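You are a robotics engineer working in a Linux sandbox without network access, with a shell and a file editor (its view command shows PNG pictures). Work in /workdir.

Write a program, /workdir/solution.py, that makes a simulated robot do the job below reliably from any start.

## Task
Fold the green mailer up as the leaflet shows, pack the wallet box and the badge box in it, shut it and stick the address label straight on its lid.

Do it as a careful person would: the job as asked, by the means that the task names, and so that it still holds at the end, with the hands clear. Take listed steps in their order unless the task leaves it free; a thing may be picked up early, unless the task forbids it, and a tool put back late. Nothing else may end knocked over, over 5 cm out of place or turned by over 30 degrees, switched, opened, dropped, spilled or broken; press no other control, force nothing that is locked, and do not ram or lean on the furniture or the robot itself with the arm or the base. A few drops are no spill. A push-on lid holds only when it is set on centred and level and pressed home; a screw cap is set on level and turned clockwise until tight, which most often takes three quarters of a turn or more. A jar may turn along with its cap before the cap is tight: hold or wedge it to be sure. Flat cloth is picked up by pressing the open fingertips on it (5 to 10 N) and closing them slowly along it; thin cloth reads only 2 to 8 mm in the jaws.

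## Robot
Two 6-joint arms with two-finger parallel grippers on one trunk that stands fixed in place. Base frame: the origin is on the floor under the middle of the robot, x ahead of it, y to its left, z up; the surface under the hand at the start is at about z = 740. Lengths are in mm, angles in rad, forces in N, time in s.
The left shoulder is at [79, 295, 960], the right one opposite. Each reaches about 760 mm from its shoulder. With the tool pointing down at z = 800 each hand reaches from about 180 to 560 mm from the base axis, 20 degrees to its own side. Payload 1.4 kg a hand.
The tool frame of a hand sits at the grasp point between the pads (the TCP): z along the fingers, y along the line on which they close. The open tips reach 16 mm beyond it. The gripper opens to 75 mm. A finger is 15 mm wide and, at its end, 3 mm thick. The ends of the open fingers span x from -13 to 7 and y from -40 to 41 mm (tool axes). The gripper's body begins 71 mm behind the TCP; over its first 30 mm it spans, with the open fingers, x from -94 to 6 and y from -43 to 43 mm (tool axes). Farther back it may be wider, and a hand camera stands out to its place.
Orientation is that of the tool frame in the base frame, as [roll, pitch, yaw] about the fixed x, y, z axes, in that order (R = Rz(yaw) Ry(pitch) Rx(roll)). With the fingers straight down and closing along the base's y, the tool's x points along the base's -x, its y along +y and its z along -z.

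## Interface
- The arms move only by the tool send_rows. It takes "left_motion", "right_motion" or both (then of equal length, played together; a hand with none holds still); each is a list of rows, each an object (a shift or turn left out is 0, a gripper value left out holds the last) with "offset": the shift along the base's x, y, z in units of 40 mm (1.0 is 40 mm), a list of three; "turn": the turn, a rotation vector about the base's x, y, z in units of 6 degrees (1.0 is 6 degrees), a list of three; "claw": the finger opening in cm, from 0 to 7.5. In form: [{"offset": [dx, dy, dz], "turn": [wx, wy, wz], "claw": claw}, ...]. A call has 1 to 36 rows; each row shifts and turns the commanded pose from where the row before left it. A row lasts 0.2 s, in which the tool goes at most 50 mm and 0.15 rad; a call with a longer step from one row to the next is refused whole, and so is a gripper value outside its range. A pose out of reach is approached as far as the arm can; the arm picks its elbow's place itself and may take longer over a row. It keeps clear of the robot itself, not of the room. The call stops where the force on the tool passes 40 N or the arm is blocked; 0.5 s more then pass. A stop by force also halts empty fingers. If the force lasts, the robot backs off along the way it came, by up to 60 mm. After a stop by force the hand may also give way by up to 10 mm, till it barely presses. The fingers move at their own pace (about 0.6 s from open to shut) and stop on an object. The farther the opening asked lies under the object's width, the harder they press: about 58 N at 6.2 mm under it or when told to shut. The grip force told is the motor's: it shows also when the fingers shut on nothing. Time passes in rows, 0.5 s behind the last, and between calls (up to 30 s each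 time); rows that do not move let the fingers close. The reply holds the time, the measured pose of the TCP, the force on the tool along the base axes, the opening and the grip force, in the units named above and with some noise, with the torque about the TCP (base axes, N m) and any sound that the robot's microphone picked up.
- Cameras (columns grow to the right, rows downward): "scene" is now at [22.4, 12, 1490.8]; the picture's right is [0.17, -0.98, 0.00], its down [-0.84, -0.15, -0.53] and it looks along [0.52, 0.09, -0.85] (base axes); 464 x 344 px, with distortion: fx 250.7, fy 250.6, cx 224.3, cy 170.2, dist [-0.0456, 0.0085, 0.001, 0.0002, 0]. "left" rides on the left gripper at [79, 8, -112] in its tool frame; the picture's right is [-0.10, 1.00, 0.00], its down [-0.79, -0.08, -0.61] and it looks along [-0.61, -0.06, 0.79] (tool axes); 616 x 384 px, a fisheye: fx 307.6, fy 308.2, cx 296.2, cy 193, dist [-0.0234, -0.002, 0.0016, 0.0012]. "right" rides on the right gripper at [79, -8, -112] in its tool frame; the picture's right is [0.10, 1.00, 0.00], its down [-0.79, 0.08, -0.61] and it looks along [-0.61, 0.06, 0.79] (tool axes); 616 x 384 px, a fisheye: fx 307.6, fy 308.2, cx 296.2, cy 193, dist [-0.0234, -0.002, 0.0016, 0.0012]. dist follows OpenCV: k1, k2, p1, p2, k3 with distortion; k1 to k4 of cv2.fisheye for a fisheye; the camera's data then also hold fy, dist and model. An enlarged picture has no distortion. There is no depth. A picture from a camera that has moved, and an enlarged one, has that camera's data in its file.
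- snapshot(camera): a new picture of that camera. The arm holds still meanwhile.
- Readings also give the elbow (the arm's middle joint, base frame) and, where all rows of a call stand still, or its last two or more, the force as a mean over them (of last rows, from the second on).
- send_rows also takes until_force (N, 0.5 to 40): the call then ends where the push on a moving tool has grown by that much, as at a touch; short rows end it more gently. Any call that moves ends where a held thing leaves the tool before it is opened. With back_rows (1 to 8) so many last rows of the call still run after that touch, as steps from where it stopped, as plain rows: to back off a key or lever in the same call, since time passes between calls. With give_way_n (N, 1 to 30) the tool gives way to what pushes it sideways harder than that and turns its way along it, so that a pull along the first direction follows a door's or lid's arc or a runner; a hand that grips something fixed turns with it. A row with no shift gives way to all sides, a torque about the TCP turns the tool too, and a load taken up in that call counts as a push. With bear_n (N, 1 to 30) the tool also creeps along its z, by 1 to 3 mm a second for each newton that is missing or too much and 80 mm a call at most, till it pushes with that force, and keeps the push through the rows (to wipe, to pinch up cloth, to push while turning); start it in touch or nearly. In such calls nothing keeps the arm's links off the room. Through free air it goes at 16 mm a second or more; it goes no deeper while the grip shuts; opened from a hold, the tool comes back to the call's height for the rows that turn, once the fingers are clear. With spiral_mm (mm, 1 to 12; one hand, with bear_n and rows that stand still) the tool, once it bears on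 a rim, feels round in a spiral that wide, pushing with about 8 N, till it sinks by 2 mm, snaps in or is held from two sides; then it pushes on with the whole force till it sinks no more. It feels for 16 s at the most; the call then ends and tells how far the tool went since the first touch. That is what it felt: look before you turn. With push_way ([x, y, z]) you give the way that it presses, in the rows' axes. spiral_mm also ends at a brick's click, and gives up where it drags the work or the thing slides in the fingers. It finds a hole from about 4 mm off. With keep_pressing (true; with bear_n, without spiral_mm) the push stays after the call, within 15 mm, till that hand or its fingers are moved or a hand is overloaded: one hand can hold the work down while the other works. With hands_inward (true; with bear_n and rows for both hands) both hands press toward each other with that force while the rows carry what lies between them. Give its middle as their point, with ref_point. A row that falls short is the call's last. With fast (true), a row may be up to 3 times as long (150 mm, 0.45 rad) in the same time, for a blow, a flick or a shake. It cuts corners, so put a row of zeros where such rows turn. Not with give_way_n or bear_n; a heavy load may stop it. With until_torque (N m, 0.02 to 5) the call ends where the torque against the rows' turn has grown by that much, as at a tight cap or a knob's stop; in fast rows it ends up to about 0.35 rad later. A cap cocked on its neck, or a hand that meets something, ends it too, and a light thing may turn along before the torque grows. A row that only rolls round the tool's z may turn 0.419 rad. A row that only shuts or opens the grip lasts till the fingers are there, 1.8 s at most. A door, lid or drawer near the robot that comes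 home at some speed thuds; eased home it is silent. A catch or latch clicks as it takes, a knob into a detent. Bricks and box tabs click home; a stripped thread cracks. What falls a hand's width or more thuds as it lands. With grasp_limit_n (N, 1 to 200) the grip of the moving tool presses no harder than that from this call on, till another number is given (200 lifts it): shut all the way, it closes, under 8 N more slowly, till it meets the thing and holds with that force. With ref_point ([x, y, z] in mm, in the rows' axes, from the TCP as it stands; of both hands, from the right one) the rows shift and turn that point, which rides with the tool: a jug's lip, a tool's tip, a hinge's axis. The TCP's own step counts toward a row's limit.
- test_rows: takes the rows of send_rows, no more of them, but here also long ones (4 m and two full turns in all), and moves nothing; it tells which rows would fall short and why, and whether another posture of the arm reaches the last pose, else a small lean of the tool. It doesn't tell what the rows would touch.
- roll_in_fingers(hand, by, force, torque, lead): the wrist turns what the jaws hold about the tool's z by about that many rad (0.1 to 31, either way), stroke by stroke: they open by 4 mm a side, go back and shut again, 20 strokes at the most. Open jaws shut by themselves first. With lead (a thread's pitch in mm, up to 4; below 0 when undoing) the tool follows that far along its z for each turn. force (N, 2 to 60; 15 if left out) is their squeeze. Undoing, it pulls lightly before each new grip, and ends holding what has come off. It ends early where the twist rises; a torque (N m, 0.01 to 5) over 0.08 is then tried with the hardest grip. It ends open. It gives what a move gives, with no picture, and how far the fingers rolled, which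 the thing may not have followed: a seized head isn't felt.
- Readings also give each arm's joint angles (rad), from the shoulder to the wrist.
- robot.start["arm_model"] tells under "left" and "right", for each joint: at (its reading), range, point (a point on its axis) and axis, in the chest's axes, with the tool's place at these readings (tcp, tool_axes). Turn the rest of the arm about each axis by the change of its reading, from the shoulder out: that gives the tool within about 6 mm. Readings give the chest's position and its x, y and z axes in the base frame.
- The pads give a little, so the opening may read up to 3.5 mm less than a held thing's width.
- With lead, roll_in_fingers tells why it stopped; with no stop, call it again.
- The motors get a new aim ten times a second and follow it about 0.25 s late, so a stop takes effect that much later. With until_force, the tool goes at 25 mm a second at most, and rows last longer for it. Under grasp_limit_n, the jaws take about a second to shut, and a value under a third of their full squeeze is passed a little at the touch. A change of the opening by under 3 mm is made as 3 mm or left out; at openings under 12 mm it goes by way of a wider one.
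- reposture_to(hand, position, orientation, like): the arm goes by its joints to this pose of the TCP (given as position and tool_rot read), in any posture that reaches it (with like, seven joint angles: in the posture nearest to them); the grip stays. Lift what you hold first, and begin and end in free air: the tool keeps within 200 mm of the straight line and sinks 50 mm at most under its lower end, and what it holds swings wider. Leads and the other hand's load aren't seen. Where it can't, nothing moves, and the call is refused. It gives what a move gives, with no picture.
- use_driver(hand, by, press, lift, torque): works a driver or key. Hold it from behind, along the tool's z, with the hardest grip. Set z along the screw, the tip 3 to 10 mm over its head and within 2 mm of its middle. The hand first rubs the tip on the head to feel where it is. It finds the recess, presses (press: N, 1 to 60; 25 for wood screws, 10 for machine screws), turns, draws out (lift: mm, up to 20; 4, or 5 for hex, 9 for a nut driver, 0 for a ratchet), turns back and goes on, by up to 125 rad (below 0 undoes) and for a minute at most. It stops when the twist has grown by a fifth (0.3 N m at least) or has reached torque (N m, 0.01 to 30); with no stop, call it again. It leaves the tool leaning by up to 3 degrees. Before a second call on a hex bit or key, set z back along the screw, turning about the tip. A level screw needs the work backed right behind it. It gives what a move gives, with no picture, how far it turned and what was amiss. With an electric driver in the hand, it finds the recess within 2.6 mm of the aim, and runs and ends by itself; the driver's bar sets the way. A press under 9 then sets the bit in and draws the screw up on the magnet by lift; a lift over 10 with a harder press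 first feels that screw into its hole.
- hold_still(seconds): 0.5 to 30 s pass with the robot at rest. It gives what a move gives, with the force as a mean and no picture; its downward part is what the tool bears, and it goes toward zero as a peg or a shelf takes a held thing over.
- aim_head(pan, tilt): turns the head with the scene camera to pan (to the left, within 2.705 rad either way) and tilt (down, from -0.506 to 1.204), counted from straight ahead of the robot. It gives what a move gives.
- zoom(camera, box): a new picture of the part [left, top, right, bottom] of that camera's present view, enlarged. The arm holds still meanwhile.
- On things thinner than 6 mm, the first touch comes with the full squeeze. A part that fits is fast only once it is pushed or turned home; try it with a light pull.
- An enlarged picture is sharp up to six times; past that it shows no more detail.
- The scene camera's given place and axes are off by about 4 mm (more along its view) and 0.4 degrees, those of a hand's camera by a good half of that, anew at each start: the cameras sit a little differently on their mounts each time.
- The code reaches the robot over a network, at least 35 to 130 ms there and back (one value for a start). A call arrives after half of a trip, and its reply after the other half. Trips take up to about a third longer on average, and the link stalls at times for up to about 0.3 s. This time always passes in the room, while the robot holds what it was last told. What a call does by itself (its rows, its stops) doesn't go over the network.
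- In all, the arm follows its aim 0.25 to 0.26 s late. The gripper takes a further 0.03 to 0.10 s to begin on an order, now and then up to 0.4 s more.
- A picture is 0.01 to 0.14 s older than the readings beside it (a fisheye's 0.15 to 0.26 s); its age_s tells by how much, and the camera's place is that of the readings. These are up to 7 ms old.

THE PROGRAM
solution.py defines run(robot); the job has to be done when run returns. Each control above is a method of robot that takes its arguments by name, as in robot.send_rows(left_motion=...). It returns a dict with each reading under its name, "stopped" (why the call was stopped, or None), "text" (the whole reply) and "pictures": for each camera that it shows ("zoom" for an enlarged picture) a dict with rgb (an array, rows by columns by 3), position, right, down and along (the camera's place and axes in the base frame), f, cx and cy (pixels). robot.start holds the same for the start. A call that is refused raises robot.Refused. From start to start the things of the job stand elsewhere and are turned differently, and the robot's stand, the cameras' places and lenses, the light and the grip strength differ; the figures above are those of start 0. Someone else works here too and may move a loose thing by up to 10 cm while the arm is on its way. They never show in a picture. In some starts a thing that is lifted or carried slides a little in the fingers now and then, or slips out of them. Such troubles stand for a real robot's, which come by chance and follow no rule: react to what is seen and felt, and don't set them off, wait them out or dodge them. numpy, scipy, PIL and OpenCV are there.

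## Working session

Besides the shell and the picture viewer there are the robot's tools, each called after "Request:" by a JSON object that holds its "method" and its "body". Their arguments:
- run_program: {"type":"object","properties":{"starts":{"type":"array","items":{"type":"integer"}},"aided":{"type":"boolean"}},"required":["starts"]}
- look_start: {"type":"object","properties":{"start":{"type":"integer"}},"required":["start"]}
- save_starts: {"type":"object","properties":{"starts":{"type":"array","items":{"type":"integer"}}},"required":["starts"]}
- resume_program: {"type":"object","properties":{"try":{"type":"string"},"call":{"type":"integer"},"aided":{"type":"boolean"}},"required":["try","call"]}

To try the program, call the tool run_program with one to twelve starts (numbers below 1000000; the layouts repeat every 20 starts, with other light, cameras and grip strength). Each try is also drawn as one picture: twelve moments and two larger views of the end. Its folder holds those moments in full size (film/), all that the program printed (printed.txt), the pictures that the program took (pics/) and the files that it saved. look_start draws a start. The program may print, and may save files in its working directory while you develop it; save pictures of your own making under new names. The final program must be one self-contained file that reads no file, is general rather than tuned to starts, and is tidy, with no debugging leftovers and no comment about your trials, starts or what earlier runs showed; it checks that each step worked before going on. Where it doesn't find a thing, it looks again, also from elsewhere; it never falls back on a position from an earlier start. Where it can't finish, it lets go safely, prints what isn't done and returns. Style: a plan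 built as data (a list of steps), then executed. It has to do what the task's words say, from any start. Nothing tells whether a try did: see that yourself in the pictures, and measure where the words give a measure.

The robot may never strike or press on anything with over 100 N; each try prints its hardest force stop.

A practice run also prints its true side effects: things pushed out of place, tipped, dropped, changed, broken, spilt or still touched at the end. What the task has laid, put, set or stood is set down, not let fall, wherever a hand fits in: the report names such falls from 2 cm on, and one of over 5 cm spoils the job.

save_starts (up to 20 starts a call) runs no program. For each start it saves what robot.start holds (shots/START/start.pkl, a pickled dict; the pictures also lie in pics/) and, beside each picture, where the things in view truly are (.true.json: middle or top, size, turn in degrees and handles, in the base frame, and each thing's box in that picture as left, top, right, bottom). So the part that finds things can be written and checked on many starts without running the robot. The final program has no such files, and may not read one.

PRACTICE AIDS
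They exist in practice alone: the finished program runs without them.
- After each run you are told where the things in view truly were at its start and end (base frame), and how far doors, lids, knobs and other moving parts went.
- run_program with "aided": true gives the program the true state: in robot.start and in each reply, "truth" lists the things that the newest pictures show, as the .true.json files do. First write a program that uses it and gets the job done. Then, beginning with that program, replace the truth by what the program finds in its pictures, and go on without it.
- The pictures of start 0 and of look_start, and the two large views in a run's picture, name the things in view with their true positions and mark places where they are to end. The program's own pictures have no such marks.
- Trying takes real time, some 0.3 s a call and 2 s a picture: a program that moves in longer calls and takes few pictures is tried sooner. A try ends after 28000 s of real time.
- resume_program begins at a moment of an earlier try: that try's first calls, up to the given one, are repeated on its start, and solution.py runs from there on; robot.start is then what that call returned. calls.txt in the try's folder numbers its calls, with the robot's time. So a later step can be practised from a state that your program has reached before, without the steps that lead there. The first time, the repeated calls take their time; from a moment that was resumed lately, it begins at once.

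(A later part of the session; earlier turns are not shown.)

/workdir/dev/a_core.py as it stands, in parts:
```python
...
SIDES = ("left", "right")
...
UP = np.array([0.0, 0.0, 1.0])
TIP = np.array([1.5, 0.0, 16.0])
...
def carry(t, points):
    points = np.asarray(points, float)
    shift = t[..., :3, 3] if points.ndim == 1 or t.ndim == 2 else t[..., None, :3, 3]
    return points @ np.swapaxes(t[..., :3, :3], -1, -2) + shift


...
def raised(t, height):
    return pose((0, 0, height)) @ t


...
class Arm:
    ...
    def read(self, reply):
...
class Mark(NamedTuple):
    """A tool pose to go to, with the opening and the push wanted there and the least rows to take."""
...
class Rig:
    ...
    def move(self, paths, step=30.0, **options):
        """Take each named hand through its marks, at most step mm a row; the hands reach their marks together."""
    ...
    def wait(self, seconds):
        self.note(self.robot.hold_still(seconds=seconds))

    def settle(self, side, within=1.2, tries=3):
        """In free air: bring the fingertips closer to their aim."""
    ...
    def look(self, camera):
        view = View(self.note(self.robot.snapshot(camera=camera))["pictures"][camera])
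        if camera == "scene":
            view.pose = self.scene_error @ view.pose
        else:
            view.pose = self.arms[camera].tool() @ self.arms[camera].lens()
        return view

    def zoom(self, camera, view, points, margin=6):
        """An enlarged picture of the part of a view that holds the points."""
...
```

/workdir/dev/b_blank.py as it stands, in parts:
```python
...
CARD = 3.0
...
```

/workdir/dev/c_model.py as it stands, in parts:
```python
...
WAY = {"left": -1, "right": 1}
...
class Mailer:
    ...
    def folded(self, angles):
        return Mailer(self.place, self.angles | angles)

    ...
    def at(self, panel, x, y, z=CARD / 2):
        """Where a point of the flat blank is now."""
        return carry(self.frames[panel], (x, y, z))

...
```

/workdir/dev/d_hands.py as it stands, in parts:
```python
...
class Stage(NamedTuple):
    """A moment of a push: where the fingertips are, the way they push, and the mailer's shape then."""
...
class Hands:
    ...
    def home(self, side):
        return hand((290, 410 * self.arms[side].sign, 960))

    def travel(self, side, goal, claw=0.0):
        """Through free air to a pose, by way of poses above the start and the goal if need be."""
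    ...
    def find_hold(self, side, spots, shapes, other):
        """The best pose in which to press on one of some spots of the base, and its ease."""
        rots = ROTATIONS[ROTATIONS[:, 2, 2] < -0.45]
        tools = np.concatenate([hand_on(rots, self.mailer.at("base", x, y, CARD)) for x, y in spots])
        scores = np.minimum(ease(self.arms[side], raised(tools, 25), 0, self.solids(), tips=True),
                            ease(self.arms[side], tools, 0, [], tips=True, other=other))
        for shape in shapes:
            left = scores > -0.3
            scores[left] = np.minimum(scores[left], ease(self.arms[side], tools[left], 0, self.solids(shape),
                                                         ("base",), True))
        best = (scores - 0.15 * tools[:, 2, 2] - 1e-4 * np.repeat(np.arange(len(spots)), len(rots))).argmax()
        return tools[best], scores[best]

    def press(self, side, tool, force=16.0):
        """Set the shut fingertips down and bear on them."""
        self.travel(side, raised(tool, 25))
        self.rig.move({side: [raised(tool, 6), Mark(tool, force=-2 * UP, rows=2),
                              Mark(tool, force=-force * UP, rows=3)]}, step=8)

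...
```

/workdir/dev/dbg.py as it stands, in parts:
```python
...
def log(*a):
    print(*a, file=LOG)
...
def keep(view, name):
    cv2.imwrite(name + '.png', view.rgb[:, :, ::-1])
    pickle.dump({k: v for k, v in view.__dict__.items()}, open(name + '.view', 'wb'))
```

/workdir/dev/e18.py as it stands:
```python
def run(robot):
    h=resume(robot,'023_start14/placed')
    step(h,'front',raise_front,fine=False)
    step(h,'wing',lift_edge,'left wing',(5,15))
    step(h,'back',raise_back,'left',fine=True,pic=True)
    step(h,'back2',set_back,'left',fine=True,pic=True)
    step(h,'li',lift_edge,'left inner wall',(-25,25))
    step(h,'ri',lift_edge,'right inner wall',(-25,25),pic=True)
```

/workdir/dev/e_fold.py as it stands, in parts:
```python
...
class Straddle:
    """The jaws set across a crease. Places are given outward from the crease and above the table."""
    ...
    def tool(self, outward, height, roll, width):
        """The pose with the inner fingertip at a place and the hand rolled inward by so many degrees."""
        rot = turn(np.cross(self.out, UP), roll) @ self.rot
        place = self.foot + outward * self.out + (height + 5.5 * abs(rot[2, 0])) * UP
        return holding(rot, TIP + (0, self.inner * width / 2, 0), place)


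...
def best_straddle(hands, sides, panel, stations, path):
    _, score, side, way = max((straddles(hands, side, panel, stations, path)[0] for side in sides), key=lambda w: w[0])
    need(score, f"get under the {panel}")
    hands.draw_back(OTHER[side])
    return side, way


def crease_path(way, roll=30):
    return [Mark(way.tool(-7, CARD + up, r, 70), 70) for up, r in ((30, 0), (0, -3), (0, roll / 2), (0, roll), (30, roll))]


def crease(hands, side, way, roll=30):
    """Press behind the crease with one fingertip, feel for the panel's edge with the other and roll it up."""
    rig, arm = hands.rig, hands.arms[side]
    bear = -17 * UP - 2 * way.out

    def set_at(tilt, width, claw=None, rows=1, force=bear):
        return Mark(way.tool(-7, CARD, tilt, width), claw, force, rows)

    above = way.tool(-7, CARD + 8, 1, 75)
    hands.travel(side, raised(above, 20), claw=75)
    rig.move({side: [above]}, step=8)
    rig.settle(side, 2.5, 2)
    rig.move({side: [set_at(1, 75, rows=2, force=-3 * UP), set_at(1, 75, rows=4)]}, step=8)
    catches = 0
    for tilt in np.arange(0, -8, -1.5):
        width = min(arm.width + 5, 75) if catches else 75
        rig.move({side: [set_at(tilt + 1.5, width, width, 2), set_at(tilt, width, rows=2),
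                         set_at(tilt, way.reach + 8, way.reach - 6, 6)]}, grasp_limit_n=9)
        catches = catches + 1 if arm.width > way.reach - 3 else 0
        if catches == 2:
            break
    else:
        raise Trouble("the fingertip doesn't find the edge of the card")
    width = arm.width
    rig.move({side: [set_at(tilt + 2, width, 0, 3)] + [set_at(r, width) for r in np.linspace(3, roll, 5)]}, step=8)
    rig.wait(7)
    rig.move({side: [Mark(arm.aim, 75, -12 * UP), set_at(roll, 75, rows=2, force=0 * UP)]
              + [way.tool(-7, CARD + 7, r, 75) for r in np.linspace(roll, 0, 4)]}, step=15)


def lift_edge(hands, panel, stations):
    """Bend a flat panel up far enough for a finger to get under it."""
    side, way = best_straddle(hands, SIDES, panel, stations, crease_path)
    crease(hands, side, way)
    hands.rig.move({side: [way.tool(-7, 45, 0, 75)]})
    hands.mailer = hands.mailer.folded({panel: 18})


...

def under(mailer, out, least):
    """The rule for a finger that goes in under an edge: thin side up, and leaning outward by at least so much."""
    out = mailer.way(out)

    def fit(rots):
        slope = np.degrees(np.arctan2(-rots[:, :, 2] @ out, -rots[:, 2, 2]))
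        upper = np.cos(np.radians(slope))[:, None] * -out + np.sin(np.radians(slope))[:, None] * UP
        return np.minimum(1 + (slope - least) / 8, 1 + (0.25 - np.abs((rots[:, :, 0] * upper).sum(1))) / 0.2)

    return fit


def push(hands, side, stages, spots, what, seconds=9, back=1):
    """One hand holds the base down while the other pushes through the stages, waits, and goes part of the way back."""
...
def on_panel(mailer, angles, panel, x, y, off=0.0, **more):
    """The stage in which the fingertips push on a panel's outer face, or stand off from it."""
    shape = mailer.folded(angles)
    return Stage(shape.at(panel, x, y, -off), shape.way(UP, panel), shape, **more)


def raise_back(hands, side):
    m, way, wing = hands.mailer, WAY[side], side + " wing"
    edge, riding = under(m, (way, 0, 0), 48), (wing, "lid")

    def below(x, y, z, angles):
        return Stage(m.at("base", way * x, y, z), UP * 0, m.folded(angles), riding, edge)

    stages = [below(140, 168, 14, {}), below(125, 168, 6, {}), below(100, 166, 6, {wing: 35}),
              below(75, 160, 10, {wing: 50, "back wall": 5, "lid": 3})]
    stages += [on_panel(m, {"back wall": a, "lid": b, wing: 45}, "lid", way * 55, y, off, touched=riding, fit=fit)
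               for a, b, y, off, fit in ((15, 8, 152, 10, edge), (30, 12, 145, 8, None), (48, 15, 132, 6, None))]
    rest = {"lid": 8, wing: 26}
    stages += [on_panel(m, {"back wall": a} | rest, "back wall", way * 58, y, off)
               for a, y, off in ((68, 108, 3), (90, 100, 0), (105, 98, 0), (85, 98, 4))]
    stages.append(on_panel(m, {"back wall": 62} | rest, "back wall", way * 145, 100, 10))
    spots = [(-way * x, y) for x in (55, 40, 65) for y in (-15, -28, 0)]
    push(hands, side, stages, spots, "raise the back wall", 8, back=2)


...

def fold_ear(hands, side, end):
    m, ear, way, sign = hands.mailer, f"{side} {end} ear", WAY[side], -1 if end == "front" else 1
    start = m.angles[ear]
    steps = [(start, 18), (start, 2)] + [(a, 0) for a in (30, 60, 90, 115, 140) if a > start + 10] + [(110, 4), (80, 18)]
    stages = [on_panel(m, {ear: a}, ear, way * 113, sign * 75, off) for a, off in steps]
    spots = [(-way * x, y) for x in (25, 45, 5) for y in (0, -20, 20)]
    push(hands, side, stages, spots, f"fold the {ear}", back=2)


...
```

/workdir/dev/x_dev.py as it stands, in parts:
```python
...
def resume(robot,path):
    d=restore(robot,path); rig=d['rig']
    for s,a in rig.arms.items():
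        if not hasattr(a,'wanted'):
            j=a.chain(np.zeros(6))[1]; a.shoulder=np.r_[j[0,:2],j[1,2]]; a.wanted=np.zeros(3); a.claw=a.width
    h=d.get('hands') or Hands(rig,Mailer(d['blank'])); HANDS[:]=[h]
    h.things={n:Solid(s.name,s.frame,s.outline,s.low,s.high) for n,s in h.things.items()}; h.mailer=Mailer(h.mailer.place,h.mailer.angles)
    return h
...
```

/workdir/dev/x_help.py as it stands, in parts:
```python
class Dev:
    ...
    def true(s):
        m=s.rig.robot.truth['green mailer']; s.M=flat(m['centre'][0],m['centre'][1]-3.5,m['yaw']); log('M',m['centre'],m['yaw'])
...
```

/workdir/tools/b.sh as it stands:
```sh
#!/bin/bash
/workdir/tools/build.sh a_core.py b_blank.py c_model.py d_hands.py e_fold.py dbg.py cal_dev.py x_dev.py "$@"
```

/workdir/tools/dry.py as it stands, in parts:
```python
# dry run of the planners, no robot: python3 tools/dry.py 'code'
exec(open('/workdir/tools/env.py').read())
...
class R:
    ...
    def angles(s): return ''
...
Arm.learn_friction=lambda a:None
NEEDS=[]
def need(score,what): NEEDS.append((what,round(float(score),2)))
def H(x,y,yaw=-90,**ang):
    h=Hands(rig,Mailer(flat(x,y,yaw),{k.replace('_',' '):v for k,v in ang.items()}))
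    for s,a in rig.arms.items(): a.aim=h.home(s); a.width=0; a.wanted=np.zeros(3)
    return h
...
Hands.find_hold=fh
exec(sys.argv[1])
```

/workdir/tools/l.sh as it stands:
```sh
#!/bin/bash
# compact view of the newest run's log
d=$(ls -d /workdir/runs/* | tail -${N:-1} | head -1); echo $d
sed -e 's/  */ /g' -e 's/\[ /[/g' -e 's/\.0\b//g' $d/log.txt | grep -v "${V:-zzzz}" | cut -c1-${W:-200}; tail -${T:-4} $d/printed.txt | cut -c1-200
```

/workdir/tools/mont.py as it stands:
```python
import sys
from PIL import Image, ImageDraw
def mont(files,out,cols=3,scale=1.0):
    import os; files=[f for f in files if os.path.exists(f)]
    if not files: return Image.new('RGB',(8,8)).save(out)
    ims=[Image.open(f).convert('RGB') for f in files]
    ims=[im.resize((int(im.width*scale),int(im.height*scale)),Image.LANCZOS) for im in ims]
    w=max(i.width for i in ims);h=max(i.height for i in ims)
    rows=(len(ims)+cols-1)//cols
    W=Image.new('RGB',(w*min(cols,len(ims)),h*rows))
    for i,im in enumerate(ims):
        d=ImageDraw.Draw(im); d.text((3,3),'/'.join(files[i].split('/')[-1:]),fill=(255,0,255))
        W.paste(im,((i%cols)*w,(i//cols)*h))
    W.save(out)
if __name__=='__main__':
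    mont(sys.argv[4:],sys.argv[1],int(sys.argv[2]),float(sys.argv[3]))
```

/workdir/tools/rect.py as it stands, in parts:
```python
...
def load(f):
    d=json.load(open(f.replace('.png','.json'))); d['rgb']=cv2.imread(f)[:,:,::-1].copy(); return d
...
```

```bash
cd /workdir && V='saved' tools/l.sh
```

```text
/workdir/runs/030_start14
== front
 need get under the front wall 0.98 cpu 0.5
54 trave r -36,-88,27 m-4,6,8 f0,0,0 w75 M=[364,25,742]-89 t0
55 creas r -35,-89,8 m-5,7,7 f0,0,0 w74 
56 settl r -45,-77,17 m5,-5,-1 f1,0,2 w75 
57 settl r -42,-83,15 m2,1,1 f2,0,3 w75 
58 creas r -35,-87,5 m-5,5,2 f-2,2,-17 w74 M=[364,25,741]-89
59 creas r -35,-82,4 m-5,4,3 f-2,2,-15 w62 FW=0
60 creas r -35,-81,3 m-5,4,3 f0,2,-12 w63 
61 creas r -34,-48,3 m-6,-13,28 f0,1,-10 w1 FW=8 M=[365,25,742]-89
63 creas r -41,-80,15 m1,-2,-1 f0,0,1 w75 M=[366,24,742]-89
64 raise r -38,-76,4 m-2,4,2 f-1,1,-14 w74 M=[366,24,741]-89
65 raise r -36,-58,25 m-4,19,-15 f-2,4,-19 w52 FW=69 M=[368,24,741]-89
67 raise r -44,-57,81 m4,0,-2 f2,0,2 w44 BW=-0 FW=24 LFE=1 LOW=0 M=[399,28,742]-94 ROW=0
TRUE LFE=1.4 LOW=0.8 ROW=0.5 M=[399, 28, 742] -94 t0
== wing
 need get under the left wing 1.5 cpu 1
71 creas l -101,164,15 m-1,1,-1 f0,0,-1 w75 L=-0
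72 creas l -103,155,2 m1,10,4 f1,1,-18 w75 M=[398,28,742]-93
73 creas l -96,156,2 m3,9,4 f1,1,-17 w55 LLW=1 M=[399,29,742]-93
74 creas l -97,156,2 m4,9,3 f1,0,-15 w54 
75 creas l -93,155,16 m5,10,3 f1,0,-15 w48 LLW=34 M=[398,29,742]-93
77 creas l -106,163,9 m4,2,4 f0,0,1 w75 LLW=15 M=[401,29,742]-94
78 lift_ l -107,167,43 m5,-2,4 f0,-1,2 w75 
TRUE LFE=1.3 LOW=0.5 M=[401, 29, 742] -94 t0
== back
 need raise the back wall 0.53 cpu 4.5
84 push l -125,167,9 m0,1,-3 f1,1,-1 w0 FW=24 M=[401,29,741]-94
85 push l -108,167,1 m8,-1,5 f1,1,0 w0 LLW=18
86 push l -87,166,4 m12,-6,6 f2,0,-1 w0 LLW=32 M=[404,26,741]-97
87 push l -68,160,20 m13,-8,0 f3,0,0 w0 BW=6 L=3 LLW=41 M=[406,24,742]-99
88 push l -67,150,41 m12,-13,3 f0,-3,1 w0 BW=18 L=5 LLW=33 M=[407,24,742]-99 t1
89 push l -69,126,55 m14,-14,4 f2,-2,2 w0 BW=35 LLW=37 M=[406,24,742]-99
90 push l -55,79,45 m-3,3,5 f-1,0,0 w0 BW=9 L=-1 LLW=17 M=[406,23,741]-99 t0
91 push l -58,51,44 m0,7,6 f-1,0,1 w0 LFE=1
92 push l -59,33,40 m1,13,8 f-1,1,1 w0 
94 push l -59,63,42 m1,4,5 f0,0,0 w0 LLW=17
95 push l -149,88,36 m4,0,1 f-1,0,0 w0 
TRUE LFE=1.3 M=[407, 23, 742] -99 t0
== back2
 need set the back wall -0.59 cpu 8.2
TROUBLE there is no room to set the back wall
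TRUE LFE=1.3 M=[407, 23, 742] -99 t0
== li
 need get under the left inner wall 1.5 cpu 8.2
104 creas l -179,-27,12 m-1,2,0 f0,0,-1 w75 L=-1 LFE=1 M=[407,23,742]-99
105 creas l -179,-28,2 m-1,3,2 f1,-1,-16 w75 LWT=0
106 creas l -174,-28,0 m0,3,3 f1,0,-15 w64 BW=10 M=[407,24,742]-99
107 creas l -176,-28,0 m2,3,3 f2,0,-16 w63 M=[407,26,742]-99
108 creas l -169,-28,16 m0,3,2 f1,1,-14 w56 LIW=29 LWT=4 M=[408,22,742]-99
110 creas l -179,-27,10 m0,2,0 f0,0,0 w75 LIW=13 M=[407,22,742]-99
111 lift_ l -181,-23,45 m1,-2,0 f0,0,1 w75 
TRUE LFE=1.2 LIW=13.5 M=[407, 22, 742] -99 t0
== ri
 need get under the right inner wall 1.39 cpu 8.5
115 creas r 179,-27,9 m0,2,3 f0,0,-1 w75 
116 settl r 182,-30,6 m-2,5,6 f0,0,2 w75 
117 settl r 181,-24,14 m-1,-1,-2 f0,0,1 w75 
118 creas r 180,-22,0 m0,-3,3 f-2,1,-12 w74 
119 creas r 175,-22,0 m-1,-3,3 f-2,1,-11 w66 RWT=1
120 creas r 177,-22,0 m-2,-3,2 f-2,1,-10 w65 M=[407,21,742]-99 RIW=0
121 creas r 167,-20,15 m4,-5,4 f-3,1,-12 w58 M=[409,26,742]-99 RIW=23 RWT=9
123 creas r 179,-23,11 m0,-2,-1 f0,0,2 w75 M=[409,27,742]-99 RIW=9
124 lift_ r 179,-23,45 m1,-2,0 f1,0,3 w75 
TRUE LFE=1.2 LIW=13.5 RIW=9.9 M=[409, 27, 742] -99 t0
```

```bash
cd /workdir && cat /tmp/lay.py | head -40; cat tools/env.py; ls shots/14 shots/14/pics; python3 - <<'E'
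import json
d=json.load(open('/workdir/shots/14/pics/000_scene.true.json'))
L=d if isinstance(d,list) else list(d.values())[0]
print([x['name'] for x in L]); print(L[0])
E
```

```text
exec(open('/workdir/tools/env.py').read())
tiles=[]
for s in range(20):
    st=pickle.load(open(f'/workdir/shots/{s}/start.pkl','rb'))
    v=View(st['pictures']['scene'])
    c=3.2
    xs,ys=np.arange(0,900,c),np.arange(-700,700,c)
    im=np.nan_to_num(v.from_above(pose((0,0,TABLE)),xs,ys)).astype(np.uint8).transpose(1,0,2)[::-1,::-1].copy()
    P=lambda p:(int((700-p[1])/c),int((900-p[0])/c))
    T={}
    for cam in ('scene','left','right'):
        d=json.load(open(f'/workdir/shots/{s}/pics/000_{cam}.true.json'))
        for t in (d if isinstance(d,list) else d['things']): T[t['name']]=t
    def poly(F,pts,col): cv2.polylines(im,[np.array([P(p) for p in carry(F,np.c_[pts,np.zeros(len(pts))])])],True,col,1)
    rect=lambda a,b,o=0:np.array([[-a,-b+o],[a,-b+o],[a,b+o],[-a,b+o]])
    out=[s]
    for n,pts,col in (('green mailer',OUTLINE,(0,255,0)),('wallet box',rect(42,26),(255,0,255)),('badge box',rect(40,22),(255,255,0)),('address label',rect(60,59,40),(255,0,0))):
        if n in T: t=T[n]; poly(flat(*t['centre'][:2],t['yaw']),pts,col); out.append((int(t['centre'][0]),int(t['centre'][1]),int(t['yaw'])))
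    print(*out)
    for x in (200,400,600): cv2.line(im,P((x,700)),P((x,-700)),(0,120,255),1)
    cv2.line(im,P((0,0)),P((900,0)),(0,120,255),1)
    cv2.putText(im,str(s),(5,20),0,0.7,(255,255,255),2); tiles.append(im[20:-25])
cv2.imwrite('/tmp/m.png',np.vstack([np.hstack(tiles[i:i+4]) for i in range(0,20,4)])[:,:,::-1])
import os,sys,pickle,json,time
_cwd=os.getcwd(); os.chdir('/tmp')
exec(open('/workdir/solution.py').read())
os.chdir(_cwd)
def loadview(f):
    v=View.__new__(View); v.__dict__.update(pickle.load(open(f,'rb'))); return v
def picview(f):
    d=json.load(open(f.replace('.png','.json'))); d['rgb']=cv2.imread(f)[:,:,::-1].copy(); return View(d)
shots/14:
pics
start.pkl

shots/14/pics:
000_left.json
000_left.png
000_left.true.json
000_right.json
000_right.png
000_right.true.json
000_scene.json
000_scene.png
000_scene.true.jsonTraceback (most recent call last):
  File "<stdin>", line 4, in <module>
TypeError: 'float' object is not iterable
```

```bash
cd /workdir && python3 /tmp/lay.py && python3 -c "
import cv2; m=cv2.imread('/tmp/m.png'); print(m.shape)"
```

```text
0 (420, 78, -69) (583, 266, -171) (429, 450, -175) (433, -249, -88)
1 (314, 115, -77) (412, 325, 123) (558, 371, -84) (452, -255, -61)
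2 (255, -146, -81) (357, 123, 59) (496, 209, -73) (243, -499, -51)
3 (290, 157, -114) (346, 336, -107) (511, 352, -122) (512, -269, -122)
4 (284, 62, -70) (232, 290, -177) (345, 283, -5) (368, -330, -119)
5 (334, 62, -57) (323, 293, 141) (627, 306, -71) (329, -351, -79)
6 (367, -3, -54) (578, 182, -16) (296, 269, -9) (499, -291, -106)
7 (311, 195, -82) (584, 301, -42) (470, 484, 48) (529, -138, -94)
8 (450, 162, -56) (477, 414, 73) (601, 297, 120) (551, -137, -67)
9 (286, 32, -118) (440, 195, -117) (556, 253, -90) (446, -307, -52)
10 (395, 98, -80) (462, 361, -114) (577, 192, 124) (536, -343, -79)
11 (314, 54, -83) (418, 272, 104) (516, 305, -37) (551, -385, -122)
12 (448, 3, -117) (444, 290, -51) (615, 301, -106) (628, -310, -73)
13 (303, -37, -111) (372, 220, -3) (234, 401, -9) (316, -344, -80)
14 (406, 57, -88) (450, 349, -94) (563, 351, -160) (511, -311, -75)
15 (342, -30, -109) (243, 250, -151) (469, 300, 67) (389, -404, -69)
16 (437, 49, -114) (462, 264, -164) (647, 156, 110) (406, -373, -111)
17 (338, -30, -52) (487, 214, -63) (380, 363, 32) (489, -280, -124)
18 (297, 59, -92) (376, 331, 87) (503, 321, 59) (407, -346, -126)
19 (259, 60, -118) (283, 255, -180) (442, 365, 154) (399, -271, -119)
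(1185, 1752, 3)
```

View /tmp/m.png

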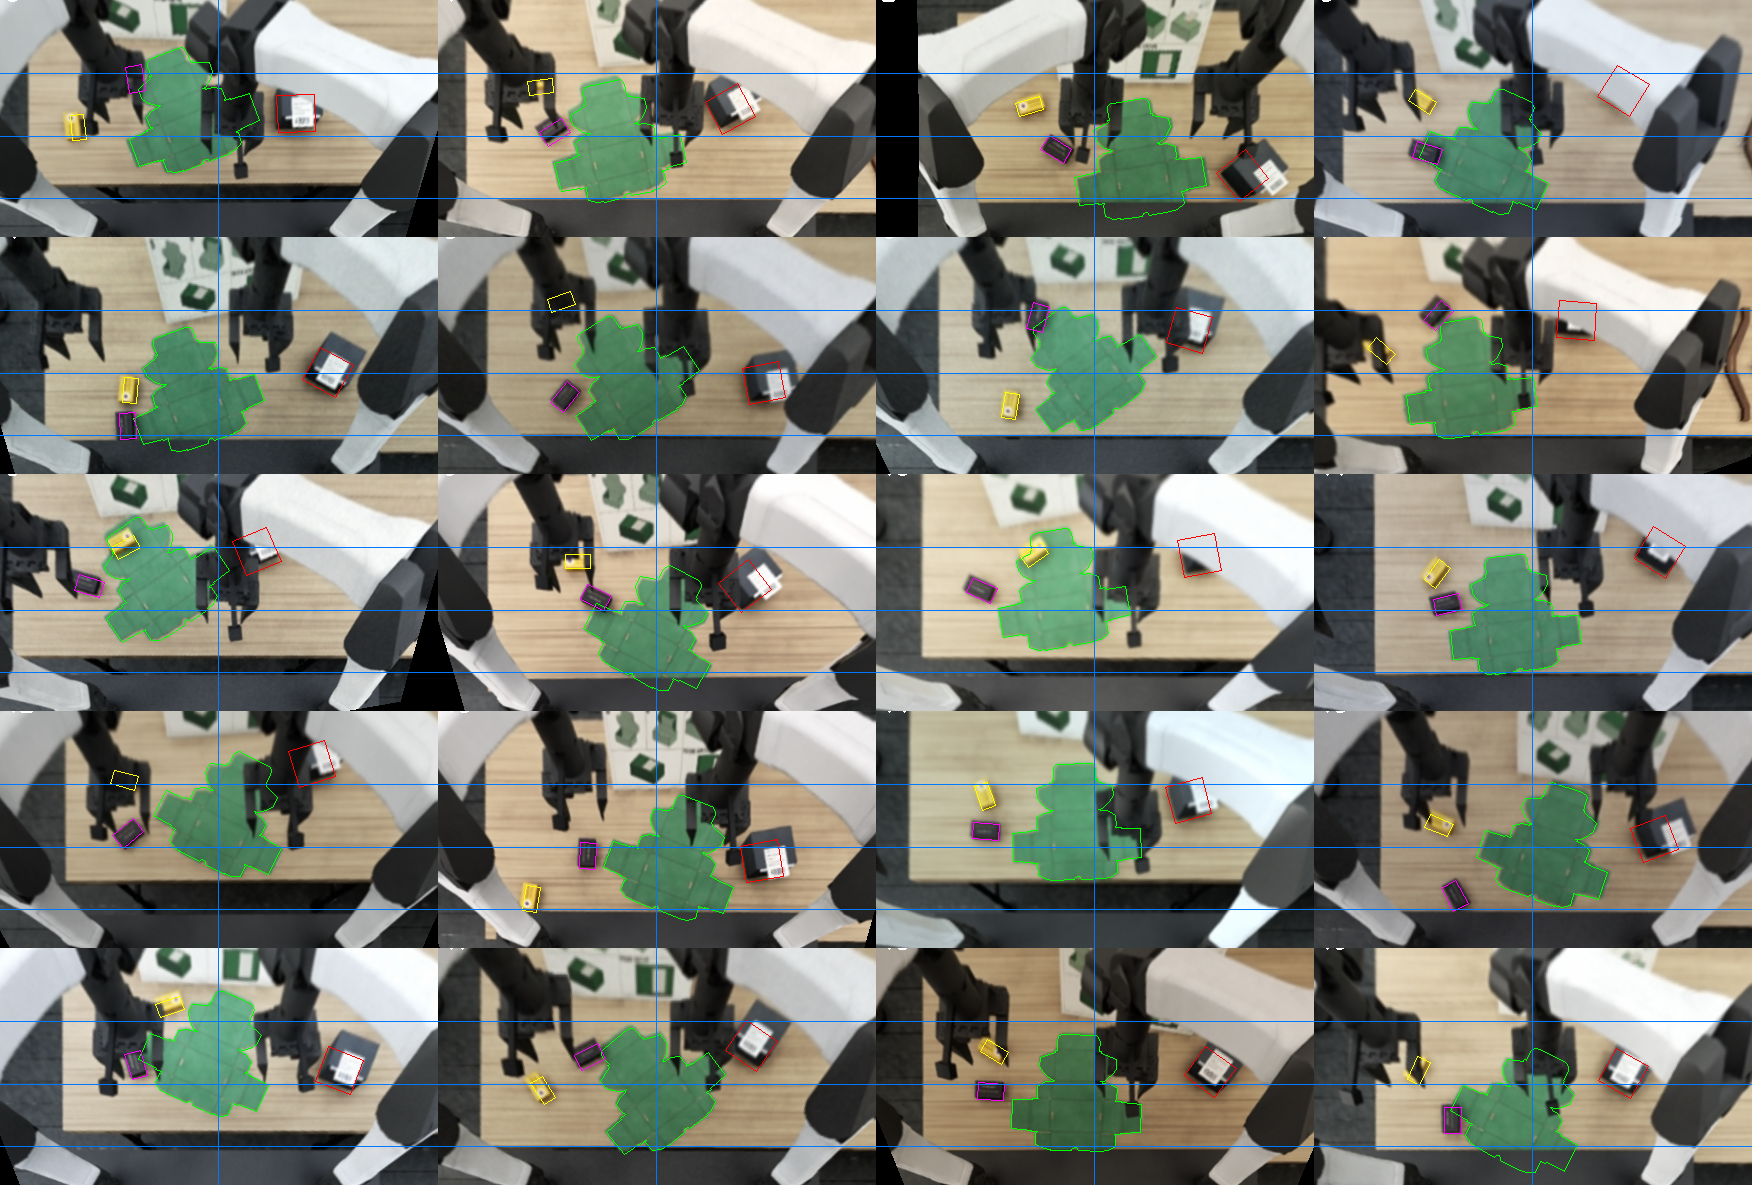

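```bash
cd /workdir && cat > dev/e19.py <<'E'
def run(robot):
    h=resume(robot,'023_start14/placed'); rig=h.rig; side='right'; arm=h.arms[side]
    way=Straddle(h.mailer,'front wall',-40,-40,-1); bear=-17*UP-2*way.out
    def set_at(tilt,width,claw=None,rows=1,force=bear): return Mark(way.tool(-7,CARD,tilt,width),claw,force,rows)
    n=[0]
    def shot():
        t=arm.tool(); i=carry(t,TIP+(5.5,way.inner*arm.width/2,0))-way.foot; o=carry(t,TIP+(5.5,-way.inner*arm.width/2,0))-way.foot
        log(f"   [{i@way.out:.1f},{i[2]:.1f}|{o@way.out:.1f},{o[2]-i[2]:.1f}]",rig.robot.last['right_finger_force'])
        v=rig.look(side); z=rig.zoom(side,v,(o+way.foot)[None],margin=30); keep(z,f'tip{n[0]}'); n[0]+=1
    above=way.tool(-7,CARD+8,1,75)
    h.travel(side,raised(above,20),claw=75); rig.move({side:[above]},step=8); rig.settle(side,2.5,2)
    rig.move({side:[set_at(1,75,rows=2,force=-3*UP),set_at(1,75,rows=4)]},step=8); shot()
    for tilt in (0,-1.5):
        width=min(arm.width+5,75)
        rig.move({side:[set_at(tilt+1.5,width,width,2),set_at(tilt,width,rows=2),set_at(tilt,way.reach+8,way.reach-6,6)]},grasp_limit_n=9); shot()
    w=arm.width
    for r in (0.5,3,5,7,9,12):
        try: rig.move({side:[set_at(r,w,0,2)]})
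        except Trouble as e: log(e)
        shot()
E
tools/b.sh e19.py
```

```text
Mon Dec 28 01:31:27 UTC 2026
```

Request:
{"method": "resume_program", "body": {"try": "023_start14", "call": 53, "aided": true}}

```text
start 14: the program ran to its end; ended at 127 s after 30 calls; force stops 0; side effects: order box front is still touched; picture: runs/031_start14/film.png
truly, at the start (base frame, mm): green mailer middle [406.0, 57.0, 741.0], turned -88.0 degrees; wallet box middle [450.0, 349.0, 749.0], turned -94.0 degrees; green mailer inside top [410.0, 58.0, 743.0], turned -88.0 degrees; badge box middle [563.0, 351.0, 748.0], turned -160.0 degrees; address label middle [511.0, -311.0, 815.0], turned -75.0 degrees; green mailer right front ear middle [331.0, -48.0, 741.0], turned to -0.0 degrees (shut 90.0, open 0.0); green mailer front wall middle [326.0, 54.0, 741.0], turned to 0.0 degrees (shut 90.0, open 0.0); green mailer right outer wall middle [410.0, -56.0, 741.0], turned to -0.0 degrees (shut 90.0, open 0.0); green mailer right wall top middle [412.0, -88.0, 741.0], turned to -0.0 degrees (shut 90.0, open 0.0); green mailer right inner wall middle [413.0, -120.0, 741.0], turned to -0.0 degrees (shut 90.0, open 0.0); green mailer right back ear middle [490.0, -42.0, 741.0], turned to 0.0 degrees (shut 90.0, open 0.0); green mailer left front ear middle [323.0, 157.0, 741.0], turned to -0.0 degrees (shut 90.0, open 0.0); green mailer back wall middle [487.0, 60.0, 741.0], turned to -0.0 degrees (shut 90.0, open 0.0); green mailer left outer wall middle [402.0, 170.0, 741.0], turned to -0.0 degrees (shut 90.0, open 0.0); green mailer left wall top middle [401.0, 203.0, 741.0], turned to -0.0 degrees (shut 90.0, open 0.0); green mailer right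 lid wing middle [570.0, -30.0, 741.0], turned to 0.0 degrees (shut 90.0, open 0.0)
truly, at the end (base frame, mm): green mailer middle [365.0, 25.0, 741.0], turned -89.0 degrees; wallet box middle [450.0, 349.0, 749.0], turned -94.0 degrees; green mailer inside top [369.0, 25.0, 743.0], turned -89.0 degrees; badge box middle [563.0, 351.0, 748.0], turned -160.0 degrees; address label middle [511.0, -311.0, 815.0], turned -75.0 degrees; green mailer front wall middle [285.0, 24.0, 749.0], turned to 15.4 degrees (shut 90.0, open 0.0); green mailer left front ear middle [285.0, 126.0, 749.0], turned to 0.0 degrees (shut 90.0, open 0.0); green mailer left outer wall middle [363.0, 138.0, 742.0], turned to 0.0 degrees (shut 90.0, open 0.0); green mailer right front ear middle [288.0, -79.0, 749.0], turned to 0.0 degrees (shut 90.0, open 0.0); green mailer left wall top middle [363.0, 171.0, 742.0], turned to 0.1 degrees (shut 90.0, open 0.0); green mailer back wall middle [446.0, 26.0, 742.0], turned to -0.0 degrees (shut 90.0, open 0.0); green mailer right outer wall middle [367.0, -88.0, 742.0], turned to 0.0 degrees (shut 90.0, open 0.0); green mailer left inner wall middle [362.0, 203.0, 742.0], turned to -0.0 degrees (shut 90.0, open 0.0); green mailer left back ear middle [443.0, 129.0, 742.0], turned to 0.0 degrees (shut 90.0, open 0.0); green mailer right wall top middle [367.0, -121.0, 742.0], turned to 0.1 degrees (shut 90.0, open 0.0); green mailer right back ear middle [446.0, -76.0, 742.0], turned to 0.0 degrees (shut 90.0, open 0.0)
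truly, parts that move: green mailer right front ear turns from 90 (shut) to 0 (open) degrees: -0 at the start, -0 to -0 on the way, 0 at the end; green mailer front wall turns from 90 (shut) to 0 (open) degrees: 0 at the start, 0 to 15.4 on the way, 15.4 at the end; green mailer right outer wall turns from 90 (shut) to 0 (open) degrees: -0 at the start, -0 to -0 on the way, 0 at the end; green mailer right wall top turns from 90 (shut) to 0 (open) degrees: -0 at the start, -0 to 0.1 on the way, 0.1 at the end; green mailer right inner wall turns from 90 (shut) to 0 (open) degrees: -0 at the start, -0 to -0 on the way, -0 at the end; green mailer right back ear turns from 90 (shut) to 0 (open) degrees: 0 at the start, 0 to 0 on the way, 0 at the end; green mailer left front ear turns from 90 (shut) to 0 (open) degrees: -0 at the start, -0 to -0 on the way, 0 at the end; green mailer back wall turns from 90 (shut) to 0 (open) degrees: -0 at the start, -0 to -0 on the way, -0 at the end
```

```bash
cd /workdir && V='saved' tools/l.sh; python3 tools/mont.py /tmp/m.png 3 0.7 runs/031_start14/tip?.png
```

```text
/workdir/runs/031_start14
54 trave r -37,-88,27 m-3,6,8 f0,0,0 w75 M=[364,25,742]-89 t0
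55 run r -39,-87,11 m-1,5,4 f0,0,0 w75 
56 settl r -41,-82,14 m1,0,1 f1,0,1 w75 
57 run r -38,-85,5 m-2,3,3 f-2,2,-17 w74 M=[364,25,741]-89
 [-3.7,0.5|70.1,1.2] 0.1
60 run r -37,-82,4 m-3,4,3 f-2,2,-16 w62 FW=1
 [-0.5,0.3|61.1,-0.2] 13.6
63 run r -37,-83,3 m-3,5,3 f-1,2,-14 w60 M=[365,25,742]-89
 [0.7,0.9|61,-2.3] 6.1
66 run r -38,-82,5 m-2,8,2 f-2,3,-17 w58 FW=4
 [1.9,0.9|59.6,0.9] 15.2
69 run r -37,-82,6 m-3,8,3 f-2,2,-16 w57 FW=6 M=[365,25,741]-89
 [2.4,0.5|59.4,3.2] 10.9
72 run r -37,-82,7 m-3,8,2 f-2,3,-16 w56 FW=9
 [3.4,0.9|58.9,5.4] 11
75 run r -38,-82,8 m-2,7,3 f-1,2,-15 w55 FW=10
 [3.2,0.9|58.1,6.7] 9.1
78 run r -37,-82,9 m-3,7,3 f-1,2,-15 w55 FW=12
 [3.1,0.9|57.8,8.7] 8.5
81 run r -38,-81,10 m-2,7,3 f-1,2,-15 w55 FW=15
 [2.5,1|56.7,11.6] 8.4
```

View /tmp/m.png

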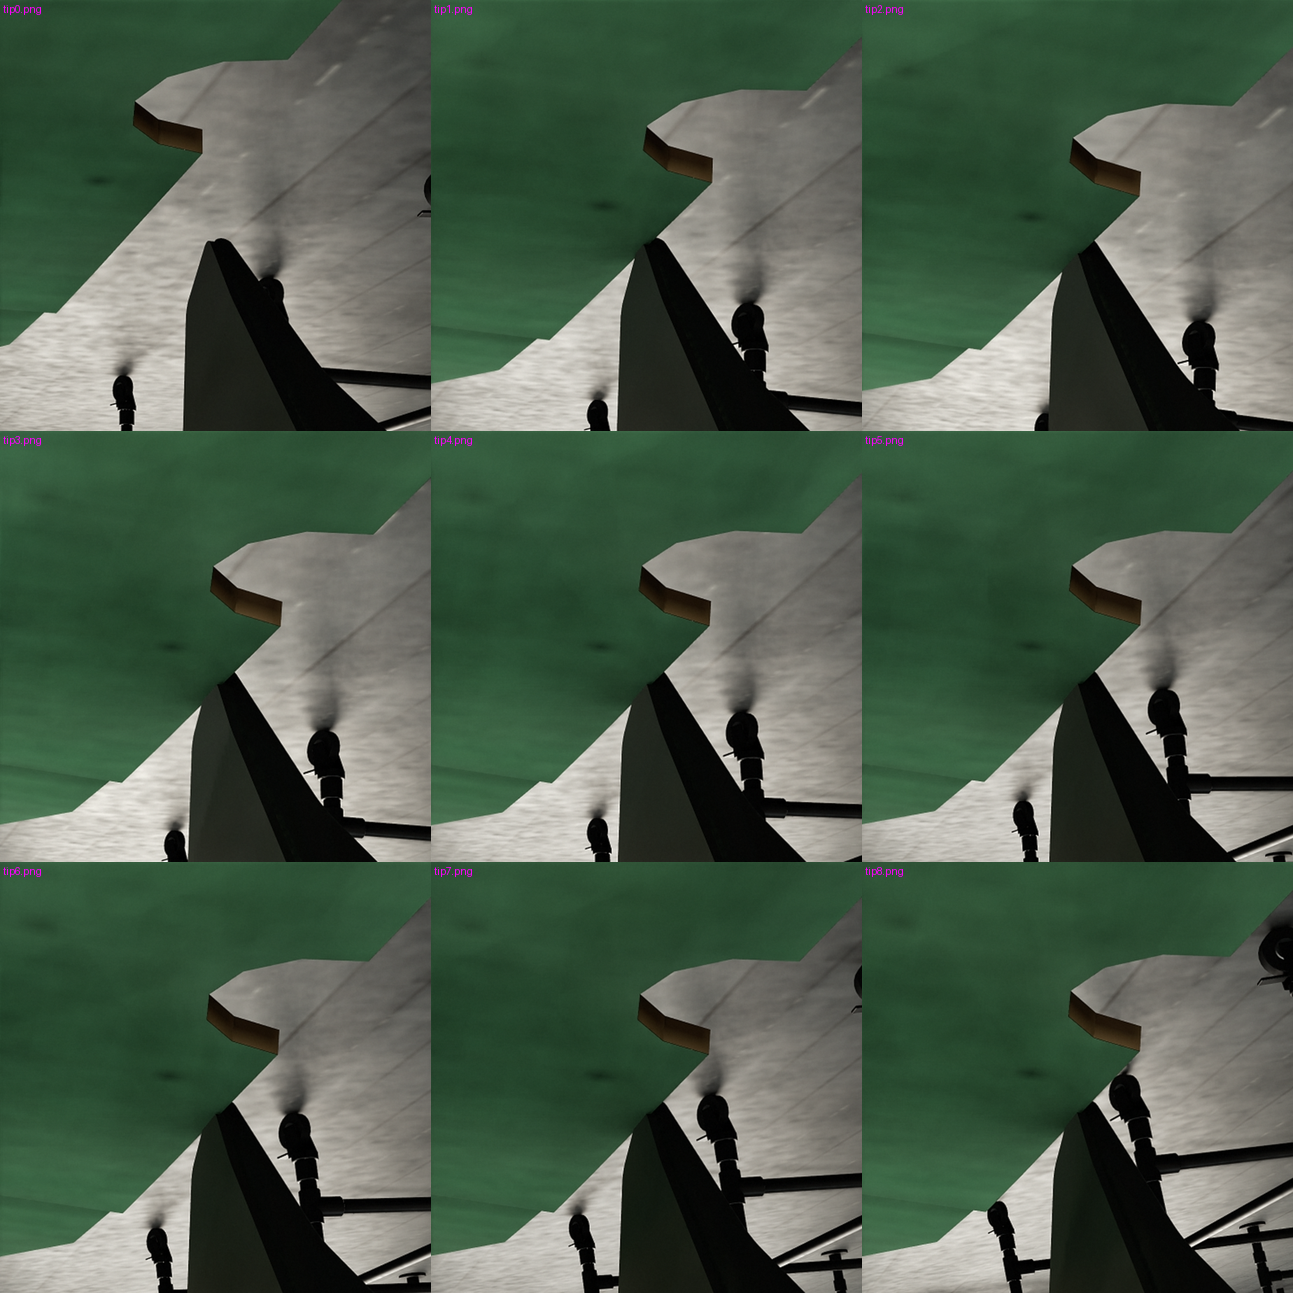

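```bash
cd /workdir
python3 - <<'E'
p='dev/e_fold.py'; s=open(p).read()
s=s.replace("bear = -17 * UP - 2 * way.out","bear = -20 * UP - 3 * way.out")
s=s.replace("grasp_limit_n=9)","grasp_limit_n=6)").replace("way.tool(-7,","way.tool(-BEHIND,")
s=s.replace("way.reach - 6, 6)]","way.reach - 6, 8)]")
s=s.replace("def crease_path","BEHIND = 9\n\n\ndef crease_path")
s=s.replace("[set_at(tilt + 2, width, 0, 3)] + [set_at(r, width) for r in np.linspace(3, roll, 5)]}, step=8)","[set_at(tilt + 2, width, 0, 3), set_at(8, width, rows=6)]\n              + [set_at(r, width) for r in np.linspace(14, roll, 4)]}, step=8)")
a=s.index('def lift_edge'); b=s.index('def under')
s=s[:a]+'''def lift_edge(hands, panel, stations, roll=30):
    """Bend a flat panel up far enough for a finger to get under it."""
    side, way = best_straddle(hands, SIDES, panel, stations, lambda way: crease_path(way, roll))
    crease(hands, side, way, roll)
    hands.rig.move({side: [way.tool(-BEHIND, 45, 0, 75)]})
    hands.mailer = hands.mailer.folded({panel: 0.55 * roll})


def stand_front(hands):
    """Shut the jaws on the front wall's foot, which slides the wall upright between them."""
    def path(way):
        return [Mark(way.tool(-6, z, 0, width), width) for z, width in ((45, 70), (CARD, 70), (CARD, 8), (75, 45))]

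    side, way = best_straddle(hands, SIDES, "front wall", (-30, 30, -45, 45), path)
    rig, down = hands.rig, way.tool(-6, CARD, 0, 75)
    hands.travel(side, raised(down, 40), claw=75)
    rig.move({side: [raised(down, 7), Mark(down, force=-3 * UP, rows=2), Mark(down, force=-12 * UP, rows=3)]}, step=8)
    rig.move({side: [Mark(way.tool(-6, CARD, 2, 8), 8, -12 * UP, rows=12, gradual=True)]}, grasp_limit_n=20)
    rig.wait(8)
    rig.move({side: [Mark(way.tool(-6, CARD, 0, 50), 50, -10 * UP, rows=6, gradual=True),
                     Mark(way.tool(-6, CARD, 0, 50), rows=2), way.tool(-12, 70, 0, 50)]}, step=15)
    hands.mailer = hands.mailer.folded({"front wall": 50})


'''+s[b:]
a=s.index('def raise_back'); b=s.index('def fold_ear')
s=s[:a]+'''def lift_lid(hands, side):
    """A finger under a wing lifts the lid off the table, and the back wall with it."""
    m, way, wing = hands.mailer, WAY[side], side + " wing"
    more = {"touched": (wing, "lid"), "fit": under(m, (way, 0, 0), 50)}
    start = m.angles[wing]
    entry = [Stage(m.at("base", way * x, 156, z), UP * 0, m, **more) for x, z in ((140, 16), (122, 6), (102, 6))]
    lifted = [on_panel(m, {"back wall": a, "lid": 0.3 * a, wing: start + 0.5 * a}, wing, way * 101, 154, **more)
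              for a in (6, 16, 28, 40, 52)]
    rest = {"back wall": 28, "lid": 7, wing: start + 10}
    leave = [on_panel(m, rest, wing, way * x, 154, 8, **more) for x in (101, 150)]
    push(hands, side, entry + lifted + leave, near_middle(-way), "lift the lid", back=2)


def near_middle(way):
    return [(way * x, y) for x, y in ((10, -10), (25, -20), (35, -30), (50, -35), (62, -40))]


def raise_back(hands, side):
    m, way, wing = hands.mailer, WAY[side], side + " wing"
    start = m.angles["back wall"]
    steps = [(start, 150, 135, 16), (start, 105, 135, 14), (start, 52, 130, 10), (start + 15, 50, 124, 0)]
    steps += [(a, 50, y, 0) for a, y in ((60, 120), (80, 112), (100, 102), (120, 98), (143, 98)) if a > start + 25]
    steps += [(115, 50, 98, 4), (83, 70, 98, 14), (83, 150, 98, 14)]
    stages = [on_panel(m, {"back wall": a}, "back wall" if y < 111 else "lid", way * x, y, off, touched=(wing,))
              for a, x, y, off in steps]
    push(hands, side, stages, near_middle(-way), "raise the back wall", 10, back=3)


def raise_front(hands, side):
    m, way = hands.mailer, WAY[side]
    start = m.angles["front wall"]
    steps = [(start, 16), (start, 3)] + [(a, 0) for a in (70, 95, 120, 143) if a > start + 10] + [(115, 4), (83, 16)]
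    stages = [on_panel(m, {"front wall": a}, "front wall", way * 25, -97, off) for a, off in steps]
    spots = [(-way * x, y) for x in (30, 50, 65, 113) for y in (15, 28)]
    push(hands, side, stages, spots, "raise the front wall", 10, back=2)


'''+s[b:]
open(p,'w').write(s)
p='dev/d_hands.py'; s=open(p).read()
s=s.replace("best = (scores - 0.15 * tools[:, 2, 2] - 1e-4 * np.repeat(np.arange(len(spots)), len(rots))).argmax()","best = (np.minimum(scores, 1) - 0.2 * tools[:, 2, 2] - 0.04 * np.repeat(np.arange(len(spots)), len(rots))).argmax()")
s=s.replace("def press(self, side, tool, force=16.0)","def press(self, side, tool, force=20.0)").replace("Mark(tool, force=-force * UP, rows=3)","Mark(tool, force=-force * UP, rows=4)")
open(p,'w').write(s)
p='tools/dry.py'; s=open(p).read()
s=s.replace("NEEDS=[]","NEEDS=[]\ndef crease(*a): pass\ndef need_(): pass\nRig.settle=lambda *a,**k:None")
s=s.replace("exec(sys.argv[1])","""def T(f,h,*a,**k):
    NEEDS.clear(); t=time.time(); f(h,*a,**k)
    for s,b in rig.arms.items(): b.aim=h.home(s); b.width=0; b.wanted=np.zeros(3)
    return min(n[1] for n in NEEDS)
exec(sys.argv[1])""")
open(p,'w').write(s)
E
tools/b.sh e18.py; cat > /tmp/d1.py <<'E'
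for x,y in ((290,0),(290,80),(330,30),(364,25),(400,25),(440,25)):
    h=H(x,y); r=[T(lift_edge,h,'left wing',(5,15),40),T(lift_lid,h,'left'),T(raise_back,h,'left'),'|',T(lift_edge,h,'front wall',(-30,30,-45,45)),T(stand_front,h),T(raise_front,h,'left')]
    h.mailer=h.mailer.folded({'front wall':50}); r.append(T(raise_front,h,'right'))
    print(x,y,r)
E
time python3 tools/dry.py "$(cat /tmp/d1.py)"
```

```text
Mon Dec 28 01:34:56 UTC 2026
290 0 [1.5, 0.99, -0.3, '|', 0.08, 0.16, -0.72, -0.72]
290 80 [1.23, 0.99, -0.3, '|', 0.58, 0.24, -0.56, -0.72]
330 30 [1.5, 0.99, -0.31, '|', 0.12, 1.5, -0.57, -0.57]
364 25 [1.5, 0.99, -0.31, '|', 0.21, 1.5, -0.26, -0.26]
400 25 [1.5, 0.99, -0.33, '|', 0.36, 1.5, 0.67, 0.67]
440 25 [1.17, 0.99, -0.52, '|', 0.61, 1.5, 1.13, 1.05]
real	0m38.842s
user	0m55.334s
sys	0m6.631s
```

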